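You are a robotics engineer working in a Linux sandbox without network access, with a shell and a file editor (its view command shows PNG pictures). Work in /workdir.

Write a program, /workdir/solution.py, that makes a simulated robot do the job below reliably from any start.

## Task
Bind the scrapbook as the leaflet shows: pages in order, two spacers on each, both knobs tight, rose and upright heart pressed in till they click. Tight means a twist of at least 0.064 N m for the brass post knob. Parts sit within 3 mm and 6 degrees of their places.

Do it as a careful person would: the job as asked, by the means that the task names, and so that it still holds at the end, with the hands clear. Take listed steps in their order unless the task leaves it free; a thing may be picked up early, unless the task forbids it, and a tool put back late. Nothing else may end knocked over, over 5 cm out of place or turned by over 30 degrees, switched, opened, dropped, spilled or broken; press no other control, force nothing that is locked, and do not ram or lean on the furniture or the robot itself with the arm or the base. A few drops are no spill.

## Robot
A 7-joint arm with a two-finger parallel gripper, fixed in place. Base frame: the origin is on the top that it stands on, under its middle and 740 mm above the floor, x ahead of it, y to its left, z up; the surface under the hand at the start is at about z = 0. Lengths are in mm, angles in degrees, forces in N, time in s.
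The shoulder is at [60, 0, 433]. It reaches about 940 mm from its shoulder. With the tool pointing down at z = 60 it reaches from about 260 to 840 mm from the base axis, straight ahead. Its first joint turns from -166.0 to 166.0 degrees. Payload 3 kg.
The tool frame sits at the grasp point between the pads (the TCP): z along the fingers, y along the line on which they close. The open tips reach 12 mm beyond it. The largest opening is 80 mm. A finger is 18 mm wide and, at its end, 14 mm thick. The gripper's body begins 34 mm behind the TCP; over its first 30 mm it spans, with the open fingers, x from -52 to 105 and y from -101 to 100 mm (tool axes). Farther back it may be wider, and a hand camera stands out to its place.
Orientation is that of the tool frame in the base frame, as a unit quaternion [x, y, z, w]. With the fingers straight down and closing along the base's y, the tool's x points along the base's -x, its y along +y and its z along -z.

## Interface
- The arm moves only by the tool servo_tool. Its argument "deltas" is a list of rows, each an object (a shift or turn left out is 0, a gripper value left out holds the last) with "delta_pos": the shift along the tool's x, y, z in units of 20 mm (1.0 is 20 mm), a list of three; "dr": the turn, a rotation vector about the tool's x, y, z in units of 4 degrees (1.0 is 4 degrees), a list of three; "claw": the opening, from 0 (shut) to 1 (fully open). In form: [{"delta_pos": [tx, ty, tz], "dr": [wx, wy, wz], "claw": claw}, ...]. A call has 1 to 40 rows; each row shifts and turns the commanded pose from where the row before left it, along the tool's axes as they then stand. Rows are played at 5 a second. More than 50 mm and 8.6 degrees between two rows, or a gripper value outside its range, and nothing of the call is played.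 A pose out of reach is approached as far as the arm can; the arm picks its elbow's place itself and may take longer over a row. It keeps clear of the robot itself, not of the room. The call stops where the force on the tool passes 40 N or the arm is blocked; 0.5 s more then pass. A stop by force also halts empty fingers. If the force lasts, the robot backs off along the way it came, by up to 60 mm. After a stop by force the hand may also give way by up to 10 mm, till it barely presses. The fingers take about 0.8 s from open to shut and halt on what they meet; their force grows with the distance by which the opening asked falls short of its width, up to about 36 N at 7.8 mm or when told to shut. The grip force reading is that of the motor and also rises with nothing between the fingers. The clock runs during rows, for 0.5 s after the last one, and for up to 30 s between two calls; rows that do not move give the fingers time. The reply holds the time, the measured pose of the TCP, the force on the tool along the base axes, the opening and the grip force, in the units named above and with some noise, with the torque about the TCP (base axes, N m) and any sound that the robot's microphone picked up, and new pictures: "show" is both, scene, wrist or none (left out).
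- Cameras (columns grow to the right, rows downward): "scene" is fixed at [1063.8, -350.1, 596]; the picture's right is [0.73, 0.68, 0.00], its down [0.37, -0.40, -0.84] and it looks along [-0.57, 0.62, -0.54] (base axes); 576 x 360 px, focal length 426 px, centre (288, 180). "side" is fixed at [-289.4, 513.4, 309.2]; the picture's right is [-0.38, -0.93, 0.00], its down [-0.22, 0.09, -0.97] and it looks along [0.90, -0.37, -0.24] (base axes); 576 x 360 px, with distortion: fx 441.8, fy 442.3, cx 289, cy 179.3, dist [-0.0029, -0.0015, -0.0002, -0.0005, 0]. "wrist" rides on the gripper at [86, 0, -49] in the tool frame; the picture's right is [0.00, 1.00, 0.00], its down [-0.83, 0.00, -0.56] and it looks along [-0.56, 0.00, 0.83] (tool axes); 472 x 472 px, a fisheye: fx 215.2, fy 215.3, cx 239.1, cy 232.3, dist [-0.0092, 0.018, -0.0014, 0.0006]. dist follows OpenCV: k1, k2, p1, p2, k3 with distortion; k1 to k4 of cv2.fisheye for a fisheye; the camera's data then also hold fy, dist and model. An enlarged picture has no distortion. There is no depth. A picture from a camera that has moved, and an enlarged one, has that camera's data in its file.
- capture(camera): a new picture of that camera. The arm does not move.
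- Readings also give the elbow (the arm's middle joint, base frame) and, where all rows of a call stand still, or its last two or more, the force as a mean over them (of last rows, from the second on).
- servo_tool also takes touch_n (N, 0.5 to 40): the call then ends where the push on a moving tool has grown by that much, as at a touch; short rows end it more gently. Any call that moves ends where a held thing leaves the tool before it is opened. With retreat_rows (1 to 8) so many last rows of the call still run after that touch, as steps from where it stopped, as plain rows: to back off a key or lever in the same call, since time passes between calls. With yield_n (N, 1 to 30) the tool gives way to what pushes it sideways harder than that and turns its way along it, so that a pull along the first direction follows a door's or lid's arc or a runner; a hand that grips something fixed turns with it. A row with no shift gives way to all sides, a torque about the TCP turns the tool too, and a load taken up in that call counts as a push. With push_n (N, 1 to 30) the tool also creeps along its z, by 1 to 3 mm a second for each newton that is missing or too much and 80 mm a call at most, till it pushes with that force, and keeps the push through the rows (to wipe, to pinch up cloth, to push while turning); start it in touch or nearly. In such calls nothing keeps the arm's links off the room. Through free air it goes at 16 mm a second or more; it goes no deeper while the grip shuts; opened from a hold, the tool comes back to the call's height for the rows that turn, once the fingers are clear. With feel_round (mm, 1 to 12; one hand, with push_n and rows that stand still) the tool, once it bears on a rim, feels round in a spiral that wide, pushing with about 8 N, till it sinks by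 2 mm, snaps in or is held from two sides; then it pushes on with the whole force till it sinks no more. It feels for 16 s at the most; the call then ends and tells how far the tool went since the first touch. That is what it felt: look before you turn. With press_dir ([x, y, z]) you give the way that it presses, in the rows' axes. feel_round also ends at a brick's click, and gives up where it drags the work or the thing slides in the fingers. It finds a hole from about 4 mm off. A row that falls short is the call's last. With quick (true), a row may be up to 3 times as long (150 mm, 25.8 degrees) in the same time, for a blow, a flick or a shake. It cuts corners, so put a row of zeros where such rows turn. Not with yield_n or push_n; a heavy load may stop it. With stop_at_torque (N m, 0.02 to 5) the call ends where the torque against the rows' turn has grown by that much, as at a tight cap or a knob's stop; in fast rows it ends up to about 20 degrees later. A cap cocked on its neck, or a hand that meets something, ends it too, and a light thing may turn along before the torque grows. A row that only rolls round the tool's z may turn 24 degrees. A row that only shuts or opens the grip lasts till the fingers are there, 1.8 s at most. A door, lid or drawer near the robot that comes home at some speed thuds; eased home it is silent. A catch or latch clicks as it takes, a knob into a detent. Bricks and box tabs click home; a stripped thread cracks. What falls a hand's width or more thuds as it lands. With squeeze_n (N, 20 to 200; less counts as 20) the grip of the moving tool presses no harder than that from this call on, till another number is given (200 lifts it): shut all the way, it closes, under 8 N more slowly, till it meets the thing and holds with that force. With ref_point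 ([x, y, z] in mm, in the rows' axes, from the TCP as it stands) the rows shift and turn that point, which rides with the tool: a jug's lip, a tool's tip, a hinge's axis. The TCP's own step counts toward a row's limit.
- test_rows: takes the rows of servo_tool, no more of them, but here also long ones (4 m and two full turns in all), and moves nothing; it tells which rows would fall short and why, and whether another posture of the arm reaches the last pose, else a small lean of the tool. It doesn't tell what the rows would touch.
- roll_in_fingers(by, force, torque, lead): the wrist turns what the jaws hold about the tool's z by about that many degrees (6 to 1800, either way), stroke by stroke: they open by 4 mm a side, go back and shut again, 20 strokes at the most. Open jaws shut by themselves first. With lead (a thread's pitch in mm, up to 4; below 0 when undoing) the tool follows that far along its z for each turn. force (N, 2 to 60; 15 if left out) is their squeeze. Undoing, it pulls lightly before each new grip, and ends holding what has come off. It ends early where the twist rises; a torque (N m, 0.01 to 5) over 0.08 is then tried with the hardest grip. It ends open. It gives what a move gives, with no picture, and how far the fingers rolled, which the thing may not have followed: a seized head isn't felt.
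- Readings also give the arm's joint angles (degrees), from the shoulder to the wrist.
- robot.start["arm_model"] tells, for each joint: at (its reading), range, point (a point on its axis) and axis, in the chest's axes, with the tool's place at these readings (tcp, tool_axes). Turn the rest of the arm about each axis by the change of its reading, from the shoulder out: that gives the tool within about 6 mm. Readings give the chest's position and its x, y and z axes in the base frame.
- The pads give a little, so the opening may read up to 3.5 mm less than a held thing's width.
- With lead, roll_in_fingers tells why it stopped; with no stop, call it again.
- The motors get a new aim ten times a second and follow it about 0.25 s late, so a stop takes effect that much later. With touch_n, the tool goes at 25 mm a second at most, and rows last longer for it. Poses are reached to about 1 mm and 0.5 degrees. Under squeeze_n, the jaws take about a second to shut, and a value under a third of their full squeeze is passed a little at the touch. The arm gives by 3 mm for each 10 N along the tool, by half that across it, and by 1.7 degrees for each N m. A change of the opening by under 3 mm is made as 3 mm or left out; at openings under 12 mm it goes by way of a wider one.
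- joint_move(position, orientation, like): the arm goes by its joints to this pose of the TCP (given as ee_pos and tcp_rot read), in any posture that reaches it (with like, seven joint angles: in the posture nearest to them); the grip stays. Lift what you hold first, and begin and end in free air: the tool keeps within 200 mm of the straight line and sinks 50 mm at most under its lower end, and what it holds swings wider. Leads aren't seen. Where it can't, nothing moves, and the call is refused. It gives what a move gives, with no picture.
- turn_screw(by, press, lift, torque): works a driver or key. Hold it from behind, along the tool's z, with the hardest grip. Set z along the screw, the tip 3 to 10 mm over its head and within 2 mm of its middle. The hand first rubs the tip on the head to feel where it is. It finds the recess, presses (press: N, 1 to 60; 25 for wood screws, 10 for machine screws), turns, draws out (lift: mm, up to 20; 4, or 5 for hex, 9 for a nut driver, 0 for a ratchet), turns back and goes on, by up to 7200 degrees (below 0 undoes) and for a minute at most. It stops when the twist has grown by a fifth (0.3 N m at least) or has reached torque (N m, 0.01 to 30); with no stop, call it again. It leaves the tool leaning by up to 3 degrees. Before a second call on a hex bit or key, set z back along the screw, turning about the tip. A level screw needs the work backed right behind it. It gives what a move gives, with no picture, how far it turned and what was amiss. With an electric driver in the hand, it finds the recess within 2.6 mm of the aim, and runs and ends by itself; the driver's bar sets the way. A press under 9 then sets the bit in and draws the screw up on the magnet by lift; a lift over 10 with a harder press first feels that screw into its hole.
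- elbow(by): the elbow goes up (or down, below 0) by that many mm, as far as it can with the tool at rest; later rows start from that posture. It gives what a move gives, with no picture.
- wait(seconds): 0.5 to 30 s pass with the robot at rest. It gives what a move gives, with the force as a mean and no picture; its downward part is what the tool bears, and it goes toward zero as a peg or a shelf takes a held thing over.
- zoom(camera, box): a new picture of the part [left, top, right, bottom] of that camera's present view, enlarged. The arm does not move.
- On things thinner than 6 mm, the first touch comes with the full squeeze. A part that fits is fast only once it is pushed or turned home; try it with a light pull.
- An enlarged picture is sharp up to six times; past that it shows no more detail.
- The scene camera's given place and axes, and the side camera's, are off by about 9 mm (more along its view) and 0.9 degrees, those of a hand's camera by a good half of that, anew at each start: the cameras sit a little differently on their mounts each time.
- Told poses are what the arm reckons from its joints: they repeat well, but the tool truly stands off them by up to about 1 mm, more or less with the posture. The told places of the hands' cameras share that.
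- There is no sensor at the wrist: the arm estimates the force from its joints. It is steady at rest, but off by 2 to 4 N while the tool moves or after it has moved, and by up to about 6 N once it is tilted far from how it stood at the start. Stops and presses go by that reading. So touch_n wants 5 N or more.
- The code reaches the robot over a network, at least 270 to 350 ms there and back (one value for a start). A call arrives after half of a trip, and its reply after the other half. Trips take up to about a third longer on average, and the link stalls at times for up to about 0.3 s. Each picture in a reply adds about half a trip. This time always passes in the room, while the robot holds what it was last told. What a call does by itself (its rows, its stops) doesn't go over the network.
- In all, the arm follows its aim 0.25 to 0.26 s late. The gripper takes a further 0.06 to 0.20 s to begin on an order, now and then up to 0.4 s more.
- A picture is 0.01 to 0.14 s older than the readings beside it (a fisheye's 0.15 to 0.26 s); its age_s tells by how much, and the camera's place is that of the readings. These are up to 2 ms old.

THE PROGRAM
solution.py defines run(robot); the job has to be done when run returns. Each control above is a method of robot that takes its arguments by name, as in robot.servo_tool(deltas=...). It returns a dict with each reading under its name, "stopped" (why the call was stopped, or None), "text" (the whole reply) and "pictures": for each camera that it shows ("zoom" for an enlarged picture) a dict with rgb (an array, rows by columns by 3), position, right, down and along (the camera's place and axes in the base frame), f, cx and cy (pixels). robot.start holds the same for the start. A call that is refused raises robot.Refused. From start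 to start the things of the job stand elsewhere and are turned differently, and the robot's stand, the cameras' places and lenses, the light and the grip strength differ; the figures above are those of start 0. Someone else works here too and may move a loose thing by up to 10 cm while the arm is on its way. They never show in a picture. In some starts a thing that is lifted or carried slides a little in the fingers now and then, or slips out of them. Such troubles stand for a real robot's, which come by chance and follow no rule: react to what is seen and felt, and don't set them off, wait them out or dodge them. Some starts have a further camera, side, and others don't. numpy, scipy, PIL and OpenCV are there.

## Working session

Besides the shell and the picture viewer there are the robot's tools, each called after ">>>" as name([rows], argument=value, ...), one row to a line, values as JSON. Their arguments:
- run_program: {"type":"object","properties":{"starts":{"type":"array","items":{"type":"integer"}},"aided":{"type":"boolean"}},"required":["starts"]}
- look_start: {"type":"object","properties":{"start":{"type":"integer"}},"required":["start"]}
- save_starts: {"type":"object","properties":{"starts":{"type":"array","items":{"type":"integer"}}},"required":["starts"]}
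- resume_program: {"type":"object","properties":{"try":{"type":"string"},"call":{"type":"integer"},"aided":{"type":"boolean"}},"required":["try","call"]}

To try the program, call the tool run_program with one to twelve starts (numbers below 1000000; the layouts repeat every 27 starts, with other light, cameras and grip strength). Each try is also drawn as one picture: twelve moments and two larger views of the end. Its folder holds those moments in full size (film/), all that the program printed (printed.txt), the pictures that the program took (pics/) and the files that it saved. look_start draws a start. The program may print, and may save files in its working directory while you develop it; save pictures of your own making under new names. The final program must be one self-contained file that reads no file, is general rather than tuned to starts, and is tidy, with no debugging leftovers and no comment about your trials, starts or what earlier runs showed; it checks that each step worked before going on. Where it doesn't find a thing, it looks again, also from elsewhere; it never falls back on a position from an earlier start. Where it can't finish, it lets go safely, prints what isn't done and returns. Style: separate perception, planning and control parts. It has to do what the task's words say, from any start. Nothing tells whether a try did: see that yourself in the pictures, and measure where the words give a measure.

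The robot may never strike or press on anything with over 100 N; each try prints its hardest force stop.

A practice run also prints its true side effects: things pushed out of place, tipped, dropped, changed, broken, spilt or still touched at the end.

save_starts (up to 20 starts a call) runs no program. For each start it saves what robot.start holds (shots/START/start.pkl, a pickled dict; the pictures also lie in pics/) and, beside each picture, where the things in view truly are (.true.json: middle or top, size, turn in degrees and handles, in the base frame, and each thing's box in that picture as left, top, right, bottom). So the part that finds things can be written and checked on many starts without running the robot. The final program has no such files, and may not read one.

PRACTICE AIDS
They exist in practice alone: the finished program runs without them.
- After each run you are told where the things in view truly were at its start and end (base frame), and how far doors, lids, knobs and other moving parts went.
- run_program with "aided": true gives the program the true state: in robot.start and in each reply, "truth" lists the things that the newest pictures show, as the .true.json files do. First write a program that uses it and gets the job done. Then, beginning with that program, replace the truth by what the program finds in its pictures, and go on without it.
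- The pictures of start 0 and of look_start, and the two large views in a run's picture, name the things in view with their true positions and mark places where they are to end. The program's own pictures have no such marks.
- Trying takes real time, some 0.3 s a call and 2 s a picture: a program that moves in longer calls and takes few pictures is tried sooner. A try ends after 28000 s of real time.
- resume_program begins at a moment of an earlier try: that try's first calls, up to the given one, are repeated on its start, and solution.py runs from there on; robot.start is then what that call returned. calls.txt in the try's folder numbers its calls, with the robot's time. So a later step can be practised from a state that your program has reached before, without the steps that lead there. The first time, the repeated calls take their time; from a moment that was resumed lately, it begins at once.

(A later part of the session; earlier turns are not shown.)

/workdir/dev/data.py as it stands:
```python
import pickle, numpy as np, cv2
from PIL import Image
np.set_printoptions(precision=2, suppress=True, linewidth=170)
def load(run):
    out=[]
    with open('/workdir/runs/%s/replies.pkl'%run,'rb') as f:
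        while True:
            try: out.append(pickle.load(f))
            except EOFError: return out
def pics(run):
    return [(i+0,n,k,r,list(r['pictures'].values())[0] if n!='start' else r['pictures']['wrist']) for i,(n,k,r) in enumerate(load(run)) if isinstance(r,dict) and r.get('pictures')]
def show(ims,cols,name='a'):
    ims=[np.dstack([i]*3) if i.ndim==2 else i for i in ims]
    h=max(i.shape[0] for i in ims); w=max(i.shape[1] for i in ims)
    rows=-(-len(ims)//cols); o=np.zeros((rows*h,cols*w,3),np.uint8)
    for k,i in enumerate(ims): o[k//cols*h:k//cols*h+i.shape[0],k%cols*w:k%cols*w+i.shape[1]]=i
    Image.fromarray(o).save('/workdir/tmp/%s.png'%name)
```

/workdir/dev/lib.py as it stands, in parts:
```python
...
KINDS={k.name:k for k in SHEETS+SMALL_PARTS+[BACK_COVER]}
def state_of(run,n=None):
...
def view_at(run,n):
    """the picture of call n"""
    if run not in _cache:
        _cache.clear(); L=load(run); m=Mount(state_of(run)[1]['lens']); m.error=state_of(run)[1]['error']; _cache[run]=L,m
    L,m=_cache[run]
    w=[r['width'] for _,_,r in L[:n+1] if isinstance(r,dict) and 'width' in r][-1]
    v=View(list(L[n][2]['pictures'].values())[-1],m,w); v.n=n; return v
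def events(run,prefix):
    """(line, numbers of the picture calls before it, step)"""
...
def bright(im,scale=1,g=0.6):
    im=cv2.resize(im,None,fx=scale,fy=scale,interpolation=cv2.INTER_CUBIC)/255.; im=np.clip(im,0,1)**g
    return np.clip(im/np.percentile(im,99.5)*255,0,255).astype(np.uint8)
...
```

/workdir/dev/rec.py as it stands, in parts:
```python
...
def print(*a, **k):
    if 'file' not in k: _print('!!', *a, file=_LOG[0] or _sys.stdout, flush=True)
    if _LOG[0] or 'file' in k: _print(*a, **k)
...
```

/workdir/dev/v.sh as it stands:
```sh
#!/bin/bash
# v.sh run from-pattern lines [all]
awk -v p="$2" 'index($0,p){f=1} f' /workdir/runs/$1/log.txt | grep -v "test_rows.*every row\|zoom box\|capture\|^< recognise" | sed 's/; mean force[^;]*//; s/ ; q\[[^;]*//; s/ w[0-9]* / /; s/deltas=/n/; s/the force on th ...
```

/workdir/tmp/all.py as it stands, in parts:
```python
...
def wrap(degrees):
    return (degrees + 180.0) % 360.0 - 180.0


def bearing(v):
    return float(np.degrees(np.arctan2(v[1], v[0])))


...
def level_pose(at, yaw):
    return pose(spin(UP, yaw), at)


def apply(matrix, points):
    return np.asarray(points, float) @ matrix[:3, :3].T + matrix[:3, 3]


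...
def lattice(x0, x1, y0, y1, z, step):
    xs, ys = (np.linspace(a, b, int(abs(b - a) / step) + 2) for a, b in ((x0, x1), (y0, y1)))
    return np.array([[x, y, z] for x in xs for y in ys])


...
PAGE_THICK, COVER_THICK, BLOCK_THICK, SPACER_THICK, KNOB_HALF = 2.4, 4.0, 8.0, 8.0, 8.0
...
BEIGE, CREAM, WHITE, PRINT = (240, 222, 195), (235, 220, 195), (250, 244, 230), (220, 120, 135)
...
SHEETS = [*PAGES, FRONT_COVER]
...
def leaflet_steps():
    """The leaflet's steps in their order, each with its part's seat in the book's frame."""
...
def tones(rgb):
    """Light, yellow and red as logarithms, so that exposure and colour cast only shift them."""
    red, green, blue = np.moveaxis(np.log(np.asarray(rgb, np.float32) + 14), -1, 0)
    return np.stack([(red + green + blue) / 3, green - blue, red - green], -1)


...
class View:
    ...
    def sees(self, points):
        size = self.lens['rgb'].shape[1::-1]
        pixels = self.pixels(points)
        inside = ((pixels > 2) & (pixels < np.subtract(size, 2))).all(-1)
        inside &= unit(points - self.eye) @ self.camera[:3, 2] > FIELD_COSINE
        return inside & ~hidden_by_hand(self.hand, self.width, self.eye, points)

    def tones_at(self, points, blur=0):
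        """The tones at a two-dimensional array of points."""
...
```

View /workdir/tmp/a.png

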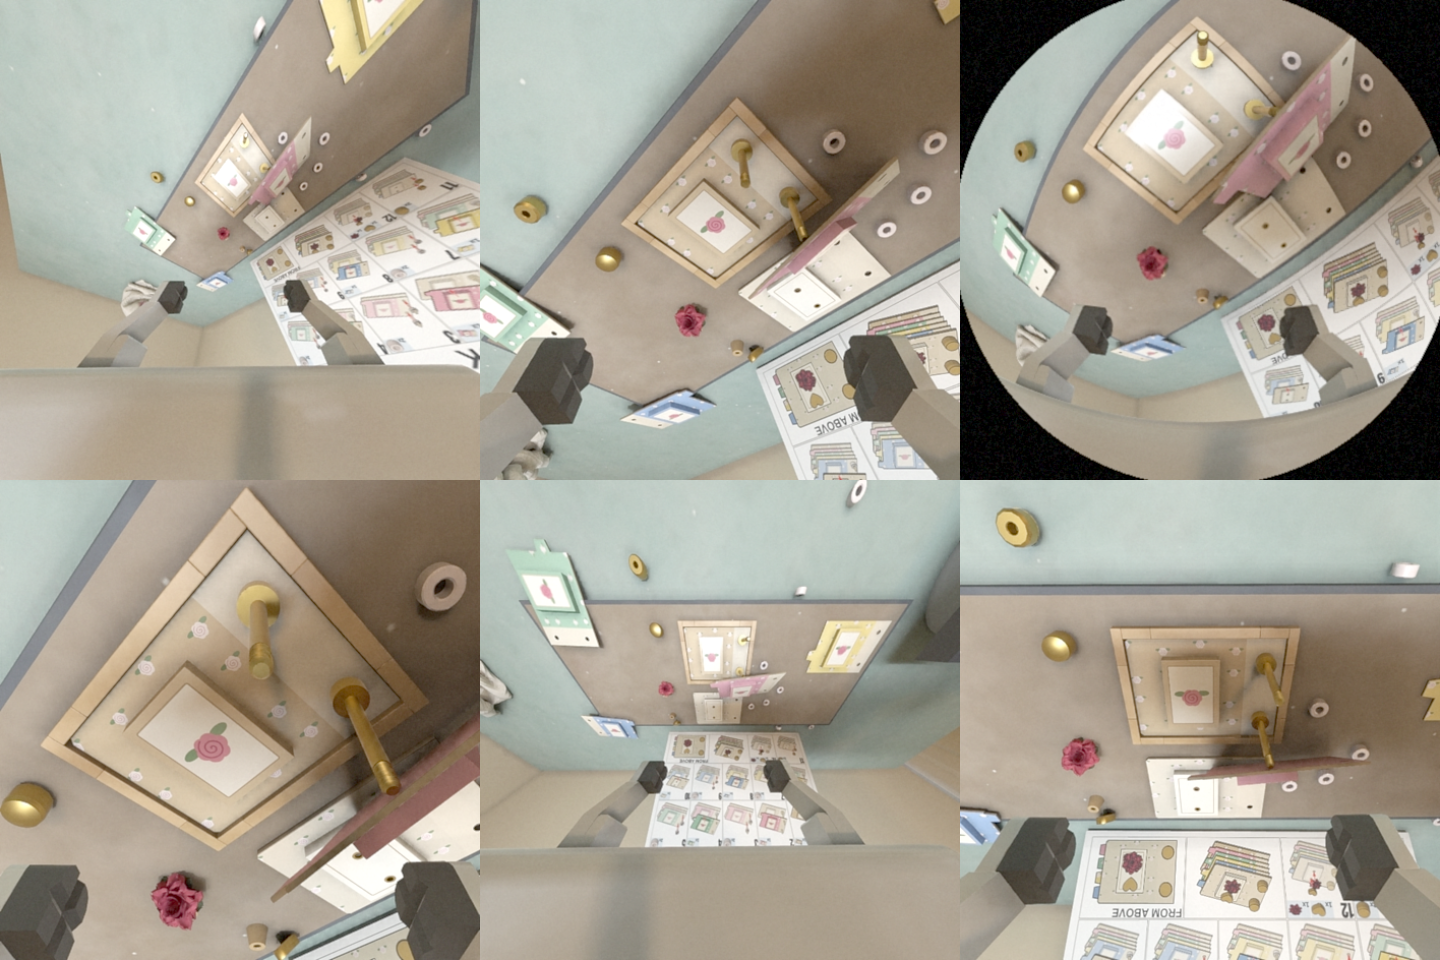

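```bash
cd /workdir; W=260 dev/v.sh 028_start154 "======== blue" 26 all | grep -v "^  #"; grep -h "^< is_there.*blue" runs/028_start154/log.txt | cut -c1-150 | tail -15; grep -h "take_stock" runs/028_start154/log.txt | grep -o "blue page[^;]*" | tr '\n' ' '; cd dev; cat > u31.py <<'EOF'
from lib import *
run='028_start154'
E=[e for e in events(run,'< is_there') if 'blue' in e[0]]
ims=[]
for e in E[1:4]:
    for n in e[1][-2:]:
        v=view_at(run,n); ims.append(bright(v.lens['rgb'],1))
show([cv2.resize(i,(420,420)) for i in ims],3)
EOF
python u31.py
```

```text
> do ======== blue page (call 459)
< is_there True blue page [806.0, 304.5, 11.6] t0.2 y89.4 [0.85, 0.73] 
< choose_pick cost 7.8 [-9.85, 60.0, 15.61] [37.0, -0.0] grasp [805.1, 364.5, 29.9] h-1 p37 tw329 drop [532.0, 245.9, 72.7] h-90 p37 tw232 
> drag 
> survey 
< take_stock leaflet [38.6, 216.4, -10.5] t0.4 y-1.4 blue page [740, 308, 16] t0; front cover [537, 357, 18] t0; knob [643, 183, 21] 2.8; knob [623, 235, 21] 2.8; rose [648, 323, 29] 2.5; spacer [622, 120, 6] 1.9; knob [648, 393, 21] 2.8; spacer [477, 126, 6] 
< is_there True blue page [738.8, 248.2, 11.8] t0.5 y88.9 [0.83, 0.84] 
!! blue page: a blue page is not where it was
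> recover 
> survey 
< is_there True blue page [738.8, 248.2, 11.8] t0.5 y88.9 [0.83, 0.84] 
< is_there True blue page [739.1, 248.4, 12.0] t0.5 y88.9 [0.83, 0.84] 
< is_there True blue page [739.0, 248.4, 11.7] t0.4 y88.9 [0.84, 0.87] 
< is_there True blue page [739.1, 248.3, 11.7] t0.4 y89.0 [0.83, 0.82] 
< is_there True blue page [738.9, 248.3, 11.7] t0.4 y88.9 [0.84, 0.85] 
< is_there True blue page [739.0, 248.3, 11.4] t0.4 y88.9 [0.85, 0.88] 
< is_there True blue page [739.1, 248.4, 11.5] t0.3 y88.9 [0.84, 0.85] 
< is_there True blue page [739.1, 248.6, 12.0] t0.4 y88.9 [0.79, 0.84] 
< is_there True blue page [739.1, 248.2, 11.4] t0.2 y88.9 [0.83, 0.87] 
< is_there True blue page [739.2, 248.4, 11.4] t0.3 y89.0 [0.78, 0.81] 
< is_there True blue page [739.2, 248.3, 11.2] t0.2 y88.9 [0.84, 0.88] 
< is_there True blue page [739.2, 248.4, 11.5] t0.4 y88.9 [0.84, 0.85] 
< is_there True blue page [739.0, 248.4, 11.9] t0.5 y88.9 [0.82, 0.85] 
< is_there True blue page [739.0, 248.3, 11.9] t0.4 y89.0 [0.79, 0.81] 
< is_there True blue page [738.9, 248.3, 11.5] t0.3 y88.9 [0.8, 0.86] 
blue page [807, 364, 17] t1 blue page [807, 364, 17] t1 blue page [807, 364, 16] t0 blue page [807, 364, 17] t1 blue page [740, 308, 16] t0 blue page [740, 308, 17] t0 blue page [741, 308, 16] t0 blue page [740, 308, 17] t0 blue page [741, 308, 16] t0 blue page [740, 308, 17] t0 blue page [741, 308, 16] t0 blue page [740, 308, 17] t0 blue page [741, 308, 16] t0 blue page [741, 308, 18] t0 blue page [741, 308, 16] t0 blue page [740, 308, 17] t0 blue page [741, 308, 16] t0 blue page [740, 308, 18] t0 blue page [740, 308, 16] t0 
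```

View /workdir/tmp/a.png

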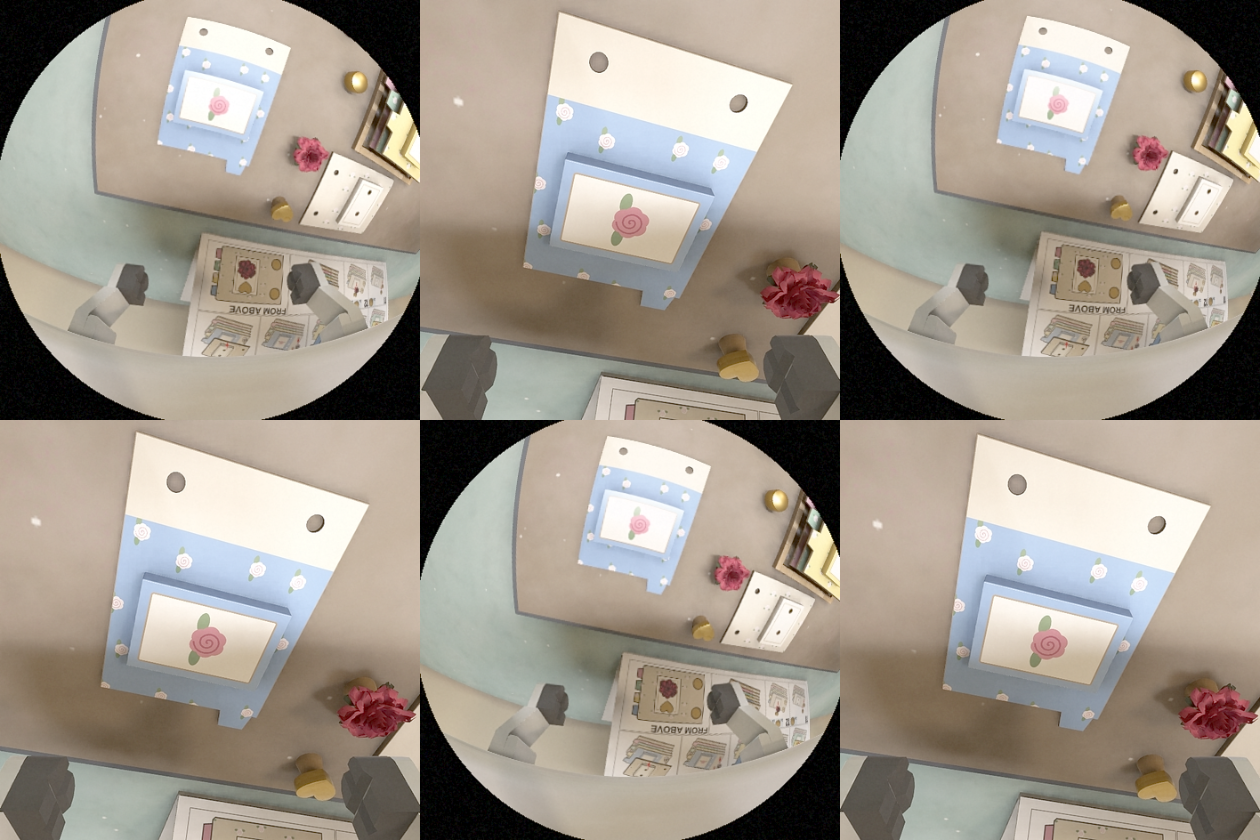

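```bash
cd /workdir/dev; cat > u32.py <<'EOF'
from lib import *
def shift_of(place, views):
    def hue(x0, x1):
        points = apply(place, lattice(x0, x1, -40, 40, PAGE_THICK, 4))
        seen = [view.tones_at(points[None])[0][view.sees(points)] for view in views]
        return np.median(np.vstack([np.zeros((1, 3)), *seen]), axis=0)
    return (hue(20, 31) + hue(90, 104)) / 2, hue(-8, 12)
out=[]
for r in sorted(glob.glob('/workdir/runs/0[12]*_start*')):
    run=os.path.basename(r)
    if int(run[:3])<18 or run[:3]=='027' or not glob.glob(r+'/state_*'): continue
    try: S,d=state_of(run,60)
    except Exception: continue
    seen={}
    for prefix in ('< is_there True','< find_on_seat'):
      for line,P,step in events(run,prefix):
        if prefix[2]=='i':
            m=re.match(r'< is_there True (\w+ page|front cover) (\[.*?\]) t([\d.]+) y([-\d.]+)',line)
            if not m or float(m.group(3))>2: continue
            name=m.group(1); place=level_pose(eval(m.group(2)),float(m.group(4))); ns=P[-2:]
        else:
            if step not in KINDS or not KINDS[step].sheet or float(line.split()[-1] if line[-1]!=')' else line.split()[-2])<0.6: continue
            name=step; place=S.book@[s for s in leaflet_steps() if s.name==step][0].seat; ns=P[-1:]
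        if seen.get((name,prefix),0)>=2: continue
        seen[(name,prefix)]=seen.get((name,prefix),0)+1
        try: V=[view_at(run,n) for n in ns]
        except Exception as e: print(run,e); break
        for vs,tag in [(V,'all')]+([([v],'one') for v in V] if len(V)>1 else []):
            f,s=shift_of(place,vs); out.append((run,name,prefix[2],tag,f,s))
pickle.dump(out,open('/workdir/tmp/hues.pkl','wb')); print(len(out))
EOF
time python u32.py; cat > u33.py <<'EOF'
from lib import *
out=pickle.load(open('/workdir/tmp/hues.pkl','rb'))
im=np.full((800,900,3),255,np.uint8)
C={'pink page':(230,60,140),'green page':(30,170,60),'yellow page':(220,170,0),'blue page':(30,80,230),'front cover':(90,90,90)}
P=lambda s:(int(450+s[0]*600),int(450-s[1]*600))
cv2.line(im,(0,450),(900,450),(200,200,200));cv2.line(im,(450,0),(450,800),(200,200,200))
for run,name,src,tag,f,s in out:
    cv2.circle(im,P((f-s)[1:]),4 if tag=='all' else 2,C[name],-1 if src=='i' else 1)
for k in SHEETS:
    s=(tones(k.patches[0][1])-tones(BEIGE))[1:]; cv2.drawMarker(im,P(s),(0,0,0),0,18,2); A=np.array([(f-s_)[1:] for _,n,_,t,f,s_ in out if n==k.name]); print(k.name,s.round(2),'median',np.median(A,0).round(2),'len',np.percentile(np.linalg.norm(A,axis=1),(0,2,50,98,100)).round(2),'ang',np.percentile(wrap(np.degrees(np.arctan2(A[:,1],A[:,0]))-bearing(np.median(A,0))),(0,2,98,100)).round(0),round(bearing(np.median(A,0))))
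show([im],1)
EOF
python u33.py
```

```text
418
pink page [-0.24  0.41] median [-0.18  0.26] len [0.27 0.3  0.33 0.36 0.37] ang [-22. -17.  20.  24.] 126
green page [ 0.05 -0.3 ] median [ 0.03 -0.26] len [0.17 0.21 0.26 0.35 0.35] ang [-24. -23.  24.  28.] -83
yellow page [0.43 0.06] median [0.33 0.03] len [0.23 0.25 0.33 0.45 0.46] ang [-9. -9.  8.  8.] 6
blue page [-0.4 -0.3] median [-0.28 -0.21] len [0.22 0.23 0.35 0.52 0.53] ang [-7. -6.  3.  5.] -143
front cover [-0.01 -0.01] median [-0.03 -0.02] len [0.   0.01 0.04 0.12 0.14] ang [-177. -171.  178.  178.] -147
real	0m5.384s
user	0m2.935s
sys	0m2.153s
```

View /workdir/tmp/a.png

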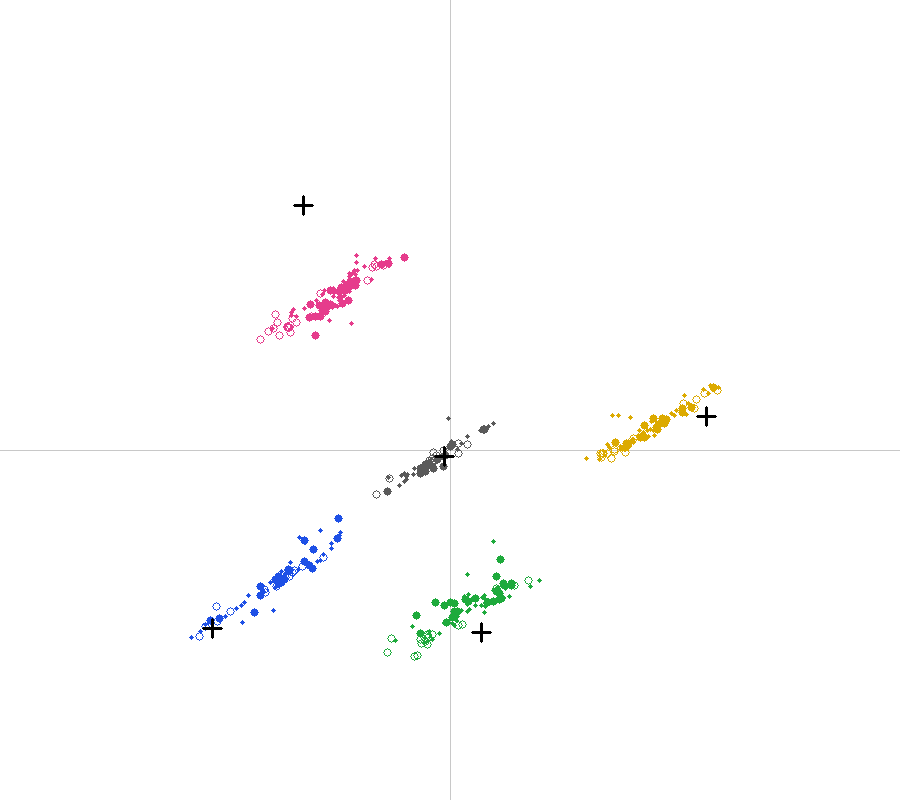

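```bash
cd /workdir/dev; cat > u33.py <<'EOF'
from lib import *
out=pickle.load(open('/workdir/tmp/hues.pkl','rb'))
C={'pink page':(230,60,140),'green page':(30,170,60),'yellow page':(220,170,0),'blue page':(30,80,230),'front cover':(90,90,90)}
R=[];M={}
for k in SHEETS:
    A=np.array([(f-s_) for _,n,_,t,f,s_ in out if n==k.name]); M[k.name]=np.median(A,0); R.append(A-M[k.name])
    print(k.name,M[k.name].round(2),(tones(k.patches[0][1])-tones(BEIGE)).round(2),'slopes',np.polyfit(A[:,0],A[:,1:],1)[0].round(2))
R=np.vstack(R); sl=np.polyfit(R[:,0],R[:,1:],1)[0]; print(sl)
ims=[]
for mode in (0,1):
    im=np.full((600,700,3),255,np.uint8)
    P=lambda s:(int(350+s[0]*500),int(300-s[1]*500))
    for run,name,src,tag,f,s in out:
        d=f-s
        cv2.circle(im,P(d[1:]-sl*d[0] if mode==0 else f[1:]-(0.15,0.15)),4 if tag=='all' else 2,C[name],-1 if src=='i' else 1)
    ims.append(im)
show(ims,2)
EOF
python u33.py
```

```text
pink page [-0.1  -0.18  0.26] [-0.21 -0.24  0.41] slopes [-0.2  -0.14]
green page [-0.23  0.03 -0.26] [-0.19  0.05 -0.3 ] slopes [-0.28 -0.15]
yellow page [-0.07  0.33  0.03] [-0.14  0.43  0.06] slopes [-0.24 -0.16]
blue page [-0.25 -0.28 -0.21] [-0.27 -0.4  -0.3 ] slopes [-0.2  -0.14]
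front cover [-0.01 -0.03 -0.02] [-0.01 -0.01 -0.01] slopes [-0.26 -0.16]
[-0.22 -0.15]
```

View /workdir/tmp/a.png

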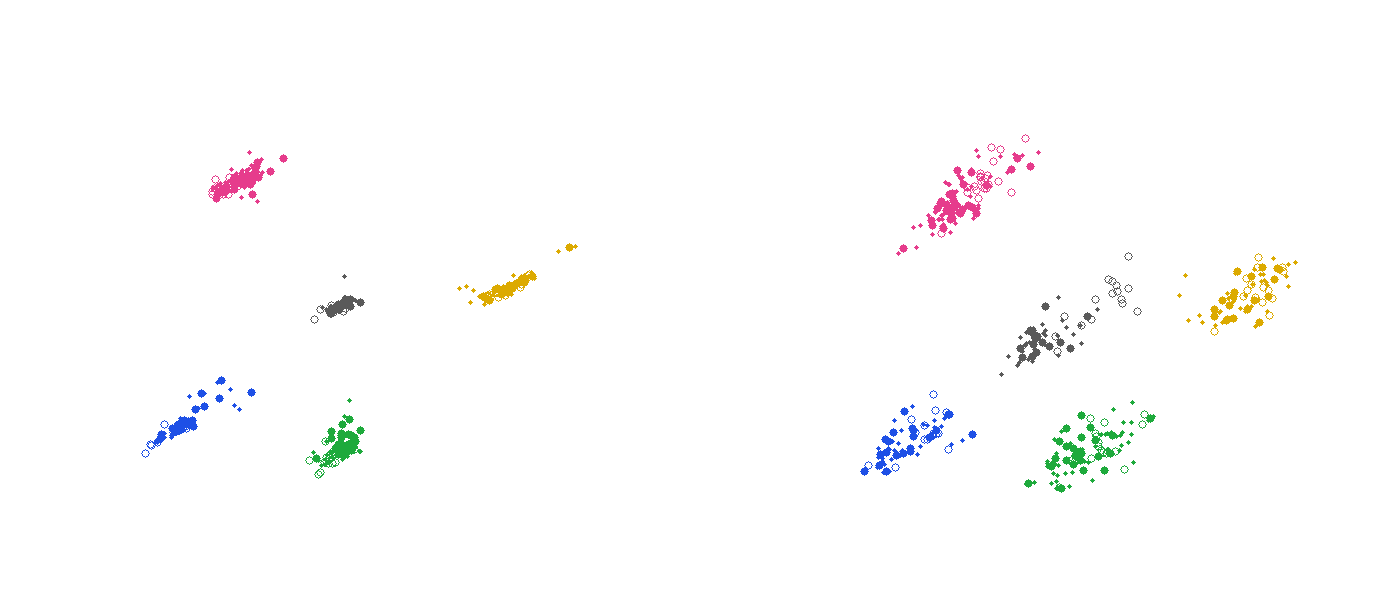

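```bash
cd /workdir; W=190 dev/v.sh 028_start154 "======== pink" 22 | grep -v take_stock; echo; grep -B4 "yellow page was not lifted" runs/028_start154/log.txt | cut -c1-250;  echo; W=190 dev/v.sh 028_start161 "======== blue" 50 | grep -v "take_stock"
```

```text
> do ======== pink page (call 20)
> survey 
< is_there True pink page [298.2, 336.5, 11.6] t0.4 y179.2 [0.85, 0.83] 
< choose_pick cost 0.7 [60.0, -0.0, 15.6] [-0.0, 0.0] grasp [238.1, 337.4, 26.9] h-1 p0 tw297 drop [532.1, 244.3, 38.7] h-180 p0 tw153 
< threaded_hole None 
  #43 go n5 t67.1 ; [237.2, 337.2, 63.8] ; F[-0.1, 0.5, -1.4] ; w27.0; stopped in row 5: the held thing left the tool; the commanded pose is now the measured one
!! pink page: the pink page was not lifted
> recover 
> survey 
< sight_stack [-0.1, 0.0, -0.9] t0.1 y0.0 
< find_on_seat [-0.0, 2.7, -1.6] t2.3 y-1.3 0.36 
< find_on_seat [1.2, -0.9, 1.7] t2.3 y-0.0 0.40 
< find_on_seat [-0.7, -0.6, 3.1] t2.3 y-0.1 0.52 
< is_there True pink page [296.0, 338.1, 11.3] t0.2 y179.9 [0.85, 0.83] 
< choose_pick cost 0.7 [60.0, -0.0, 15.6] [-0.0, 0.0] grasp [235.9, 338.3, 26.7] h-0 p0 tw297 drop [532.0, 244.4, 38.7] h-180 p0 tw153 
!! pink page: the pink page is not where it was
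> recover 
> survey 
< sight_stack [-0.1, -0.1, -0.4] t0.3 y-0.1 

  #322 w716 go deltas=6 touch_n=8 t457.5 ; [269.2, 232.1, 26.5] ; F[0.3, -0.5, -0.8] ; w73.7 ; q[32.2, 40.6, 1.5, 140.3, -118.3, 1.6, -28.6]
  #323 w722 go deltas=2 squeeze_n=200 t459.4 ; [269.0, 231.6, 26.7] ; F[0.0, -0.4, -0.6] ; mean force: [0.09, -0.31, -0.46] ; w65.2 ; q[32.1, 40.6, 1.5, 140.4, -118.4, 1.6, -28.7]
< threaded_hole None 
  #324 w729 go deltas=5 t461.3 ; [269.2, 231.1, 62.3] ; F[-1.1, 0.1, -1.4] ; w0.0 ; q[40.8, 33.6, -7.2, 145.3, -109.6, -4.0, -35.9] ; stopped in row 5: the held thing left the tool; the commanded pose is now the measured one
!! yellow page: the yellow page was not lifted

> do ======== blue page (call 320)
< is_there True blue page [873.5, 256.0, 10.3] t0.7 y-105.1 [0.55, 0.5] 
  #327 test_rows n22 would fall short: row 11, 12, 13, 14 (row 11: the arm is stretched; short by 13.0 mm and 12.0 degrees; another posture of the arm reaches the last pose)
< choose_pick cost 8.7 [-2.19, -60.0, 18.01] [20.0, 0.0] grasp [853.9, 199.3, 28.7] h-15 p20 tw328 drop [581.8, 91.2, 72.2] h90 p20 tw88 
> drag 
  #332 go n16 touch_n=6 t445.3 ; [845.7, 202.9, 26.6] ; F[1.8, 0.9, -1.9] ; w0.0; stopped in row 15: TOUCH
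> survey 
< is_there True blue page [762.8, 80.9, 11.4] t0.2 y75.4 [0.81, 0.85] 
!! blue page: a blue page is not where it was
> recover 
> survey 
< sight_stack [0.3, -0.6, -0.1] t0.3 y0.4 
< is_there True blue page [794.2, 200.8, 11.0] t0.3 y-104.7 [0.49, 0.53] 
< choose_pick cost 2.4 [-80.0, -0.0, 15.6] [0.0, -0.0] grasp [773.9, 123.4, 26.8] h-105 p0 tw245 drop [602.1, 95.2, 70.1] h0 p0 tw350 
< threaded_hole None 
< measure_hold [-79.65, -0.41, 15.08] [0.0, 0.7] 0.56 (expected [-79.84, -0.17, 15.1] [0.0, 0.4]) turn 0.5 
< measure_hold [-80.16, -0.32, 14.34] [0.7, 0.4] 0.54 (expected [-79.65, -0.41, 15.08] [0.0, 0.7]) turn 0.8 
> thread [602.1, 95.4, 69.8] h1 p1 tw350
< measure_hold [-80.36, -0.41, 14.27] [0.8, 0.6] 0.60 (expected [-80.16, -0.32, 14.34] [0.7, 0.4]) turn 0.3 
< thread True depth 22.7 left 0.5 
< find_on_seat [0.1, 1.0, -2.0] t1.4 y-0.4 0.41 
< find_on_seat [2.0, 0.3, -0.8] t2.8 y-0.4 0.33 
< find_on_seat [1.6, -1.4, -0.3] t1.6 y0.1 0.43 
!! blue page: the blue page is not seen in its place
> recover 
> survey 
< is_there True blue page [523.7, 97.8, 55.5] t0.1 y0.6 [0.58, 0.55] 
< find_fallen_sheet [523.7, 97.8, 55.5] t0.1 y0.6 (5.0s)
< find_on_seat [1.2, 0.6, -2.8] t3.1 y0.1 0.40 
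< find_on_seat [0.8, 0.4, -1.0] t0.3 y-0.2 0.45 
< find_on_seat [0.3, -1.4, 0.1] t1.5 y-0.1 0.40 
< is_there True blue page [524.0, 98.3, 54.4] t0.3 y0.5 [0.57, 0.51] 
< choose_pick cost 0.0 [60.0, -0.0, 15.6] [-0.0, 0.0] grasp [583.9, 98.9, 70.2] h-179 p-0 tw170 drop [582.1, 95.1, 70.1] h-180 p0 tw170 
< threaded_hole None 
< measure_hold [55.29, 0.83, 15.78] [-0.4, 0.2] 0.49 (expected [59.86, 0.01, 16.21] [0.1, -0.3]) turn 0.8 
< measure_hold [55.33, 1.05, 15.81] [-0.3, 0.5] 0.48 (expected [55.29, 0.83, 15.78] [-0.4, 0.2]) turn 0.4 
> thread [577.3, 94.5, 70.6] h-179 p-0 tw171
< measure_hold [56.74, 1.26, 8.23] [-7.7, 1.1] 0.51 (expected [55.33, 1.05, 15.81] [-0.3, 0.5]) turn 7.4 
< thread False depth 14.0 left 17.2 
< measure_hold [56.5, 1.45, 8.42] [-7.7, 1.5] 0.50 (expected [56.74, 1.26, 8.23] [-7.7, 1.1]) turn 0.4 
> thread [577.0, 94.3, 70.4] h-179 p-8 tw171
  #487 go n8 touch_n=8 t678.9 ; [578.0, 95.0, 89.0] ; F[-1.4, 1.3, -0.8] ; w65.2; stopped in row 8: TOUCH
< measure_hold [56.81, 1.84, 5.7] [-9.3, 0.6] 0.47 (expected [56.5, 1.45, 8.42] [-7.7, 1.5]) turn 1.8 
< thread False depth 4.9 left 18.9 
< measure_hold [57.62, 1.64, 5.1] [-9.4, 0.4] 0.46 (expected [56.81, 1.84, 5.7] [-9.3, 0.6]) turn 0.5 
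> thread [578.1, 93.9, 68.9] h-179 p-9 tw170
< measure_hold [57.71, 2.15, 40.15] [16.1, 0.4] 0.43 (expected [57.62, 1.64, 5.1] [-9.4, 0.4]) turn 25.4 
```

```bash
cd /workdir; grep -h "take_stock" runs/028_start154/log.txt | grep -o "pink page[^;]*" | tr '\n' ' '; grep -B8 "pink page is not where it was" runs/028_start154/log.txt | cut -c1-170; cd dev; cat > u34.py <<'EOF'
from lib import *
A=[];H=[];Z=[]
for r in sorted(glob.glob('/workdir/runs/02*_start*')):
    run=os.path.basename(r)
    for line,P,step in events(run,'< is_there'):
        m=re.match(r'< is_there (\w+) (\w+ page|front cover) (\[.*?\]) t([\d.]+) y([-\d.]+) (\[.*\])',line)
        if m: A.append((np.mean(eval(m.group(6))),run,m.group(2),m.group(4),m.group(6),P[-1]))
    for line,P,step in events(run,'< measure_hold'):
        if step in KINDS and KINDS[step].sheet: H.append((float(re.search(r'\] ([\d.]+) \(exp',line).group(1)),run,step))
    for line,P,step in events(run,'< find_on_seat'):
        if step in KINDS and KINDS[step].sheet: Z.append((float(re.search(r'y[-\d.]+ ([\d.]+)',line).group(1)),run,step))
A.sort(); print(np.percentile([a[0] for a in A],(5,10,25,50,90)).round(2),len(A))
for a in A[:22]: print(a)
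H.sort(); print(np.histogram([a[0] for a in H],np.arange(0.3,1.01,0.05))[0]); print([h for h in H if h[0]<0.68 and '161' not in h[1]][:20])
Z.sort(); print(np.histogram([a[0] for a in Z],np.arange(0.3,1.01,0.05))[0]); print([h for h in Z if 0.53<h[0]<0.68])
EOF
python u34.py
```

```text
pink page [238, 336, 18] t1 pink page [236, 338, 18] t1 pink page [270, 347, 18] t1   #82 w176 go deltas=5 t128.2 ; [235.6, 338.2, 101.5] ; F[-0.9, 0.2, -2.1] ; mean force: [-0.33, 0.32, -2.24] ; w80.0 ; q[38.6, 25.5, 12.8, 150.9, -52.2, 6.9, -77.6]
  #83 w178 zoom box=[134, 115, 354, 335] 1.73 times; it has an f, cx and cy of its own
< is_there True pink page [296.0, 338.1, 11.3] t0.2 y179.9 [0.85, 0.83] 
  #84 w179 test_rows deltas=18 every row is in reach
< choose_pick cost 0.7 w66 part at [60.0, -0.0, 15.6] z-axis [-0.0, 0.0] grasp [235.9, 338.3, 26.7] h-0 p0 tw297 drop [532.0, 244.4, 38.7] h-180 p0 tw153 
  #85 w179 test_rows deltas=2 every row is in reach
  #86 w181 go deltas=3 t131.0 ; [235.5, 338.5, 67.1] ; F[-0.1, -0.2, -1.4] ; mean force: [0.25, -0.07, -1.66] ; w73.9 ; q[48.3, 32.2, 2.8, 146.7, -59.9, 2.2, -69.2]
  #87 w182 zoom box=[114, 127, 374, 387] 1.26 times; it has an f, cx and cy of its own
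!! pink page: the pink page is not where it was
[0.65 0.74 0.8  0.84 0.86] 117
(np.float64(0.21), '028_start160', 'pink page', '44.8', '[0.35, 0.07]', 215)
(np.float64(0.33999999999999997), '028_start160', 'pink page', '17.1', '[0.33, 0.35]', 317)
(np.float64(0.51), '028_start161', 'blue page', '0.3', '[0.49, 0.53]', 380)
(np.float64(0.525), '028_start161', 'blue page', '0.7', '[0.55, 0.5]', 326)
(np.float64(0.54), '028_start161', 'blue page', '0.3', '[0.57, 0.51]', 454)
(np.float64(0.565), '028_start161', 'blue page', '0.1', '[0.58, 0.55]', 439)
(np.float64(0.675), '025_start21', 'pink page', '0.1', '[0.87, 0.48]', 33)
(np.float64(0.725), '020_start17', 'pink page', '32.6', '[0.74, 0.71]', 88)
(np.float64(0.725), '025_start22', 'green page', '10.5', '[0.72, 0.73]', 188)
(np.float64(0.73), '020_start19', 'green page', '0.9', '[0.68, 0.78]', 201)
(np.float64(0.735), '020_start19', 'pink page', '0.3', '[0.7, 0.77]', 83)
(np.float64(0.74), '028_start161', 'green page', '0.1', '[0.76, 0.72]', 135)
(np.float64(0.745), '020_start19', 'green page', '7.4', '[0.79, 0.7]', 161)
(np.float64(0.76), '024_start37', 'green page', '0.3', '[0.76, 0.76]', 142)
(np.float64(0.765), '028_start161', 'front cover', '1.3', '[0.73, 0.8]', 851)
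(np.float64(0.7849999999999999), '025_start20', 'blue page', '0.1', '[0.82, 0.75]', 423)
(np.float64(0.7849999999999999), '028_start161', 'front cover', '0.1', '[0.7, 0.87]', 814)
(np.float64(0.785), '028_start154', 'yellow page', '0.3', '[0.8, 0.77]', 373)
(np.float64(0.79), '020_start17', 'green page', '0.2', '[0.74, 0.84]', 287)
(np.float64(0.79), '020_start19', 'pink page', '0.1', '[0.76, 0.82]', 33)
(np.float64(0.79), '023_start11', 'blue page', '9.9', '[0.79, 0.79]', 110)
(np.float64(0.79), '026_start23', 'front cover', '0.2', '[0.75, 0.83]', 499)
[ 0  0  1  4  3  1  1  6 40 87 69 29  2  0]
[(0.65, '028_start136', 'front cover'), (0.67, '028_start136', 'front cover')]
[ 5 15 27  7 15  0  0  1  4 17 27 19  0  0]
[(0.67, '028_start161', 'green page')]
```

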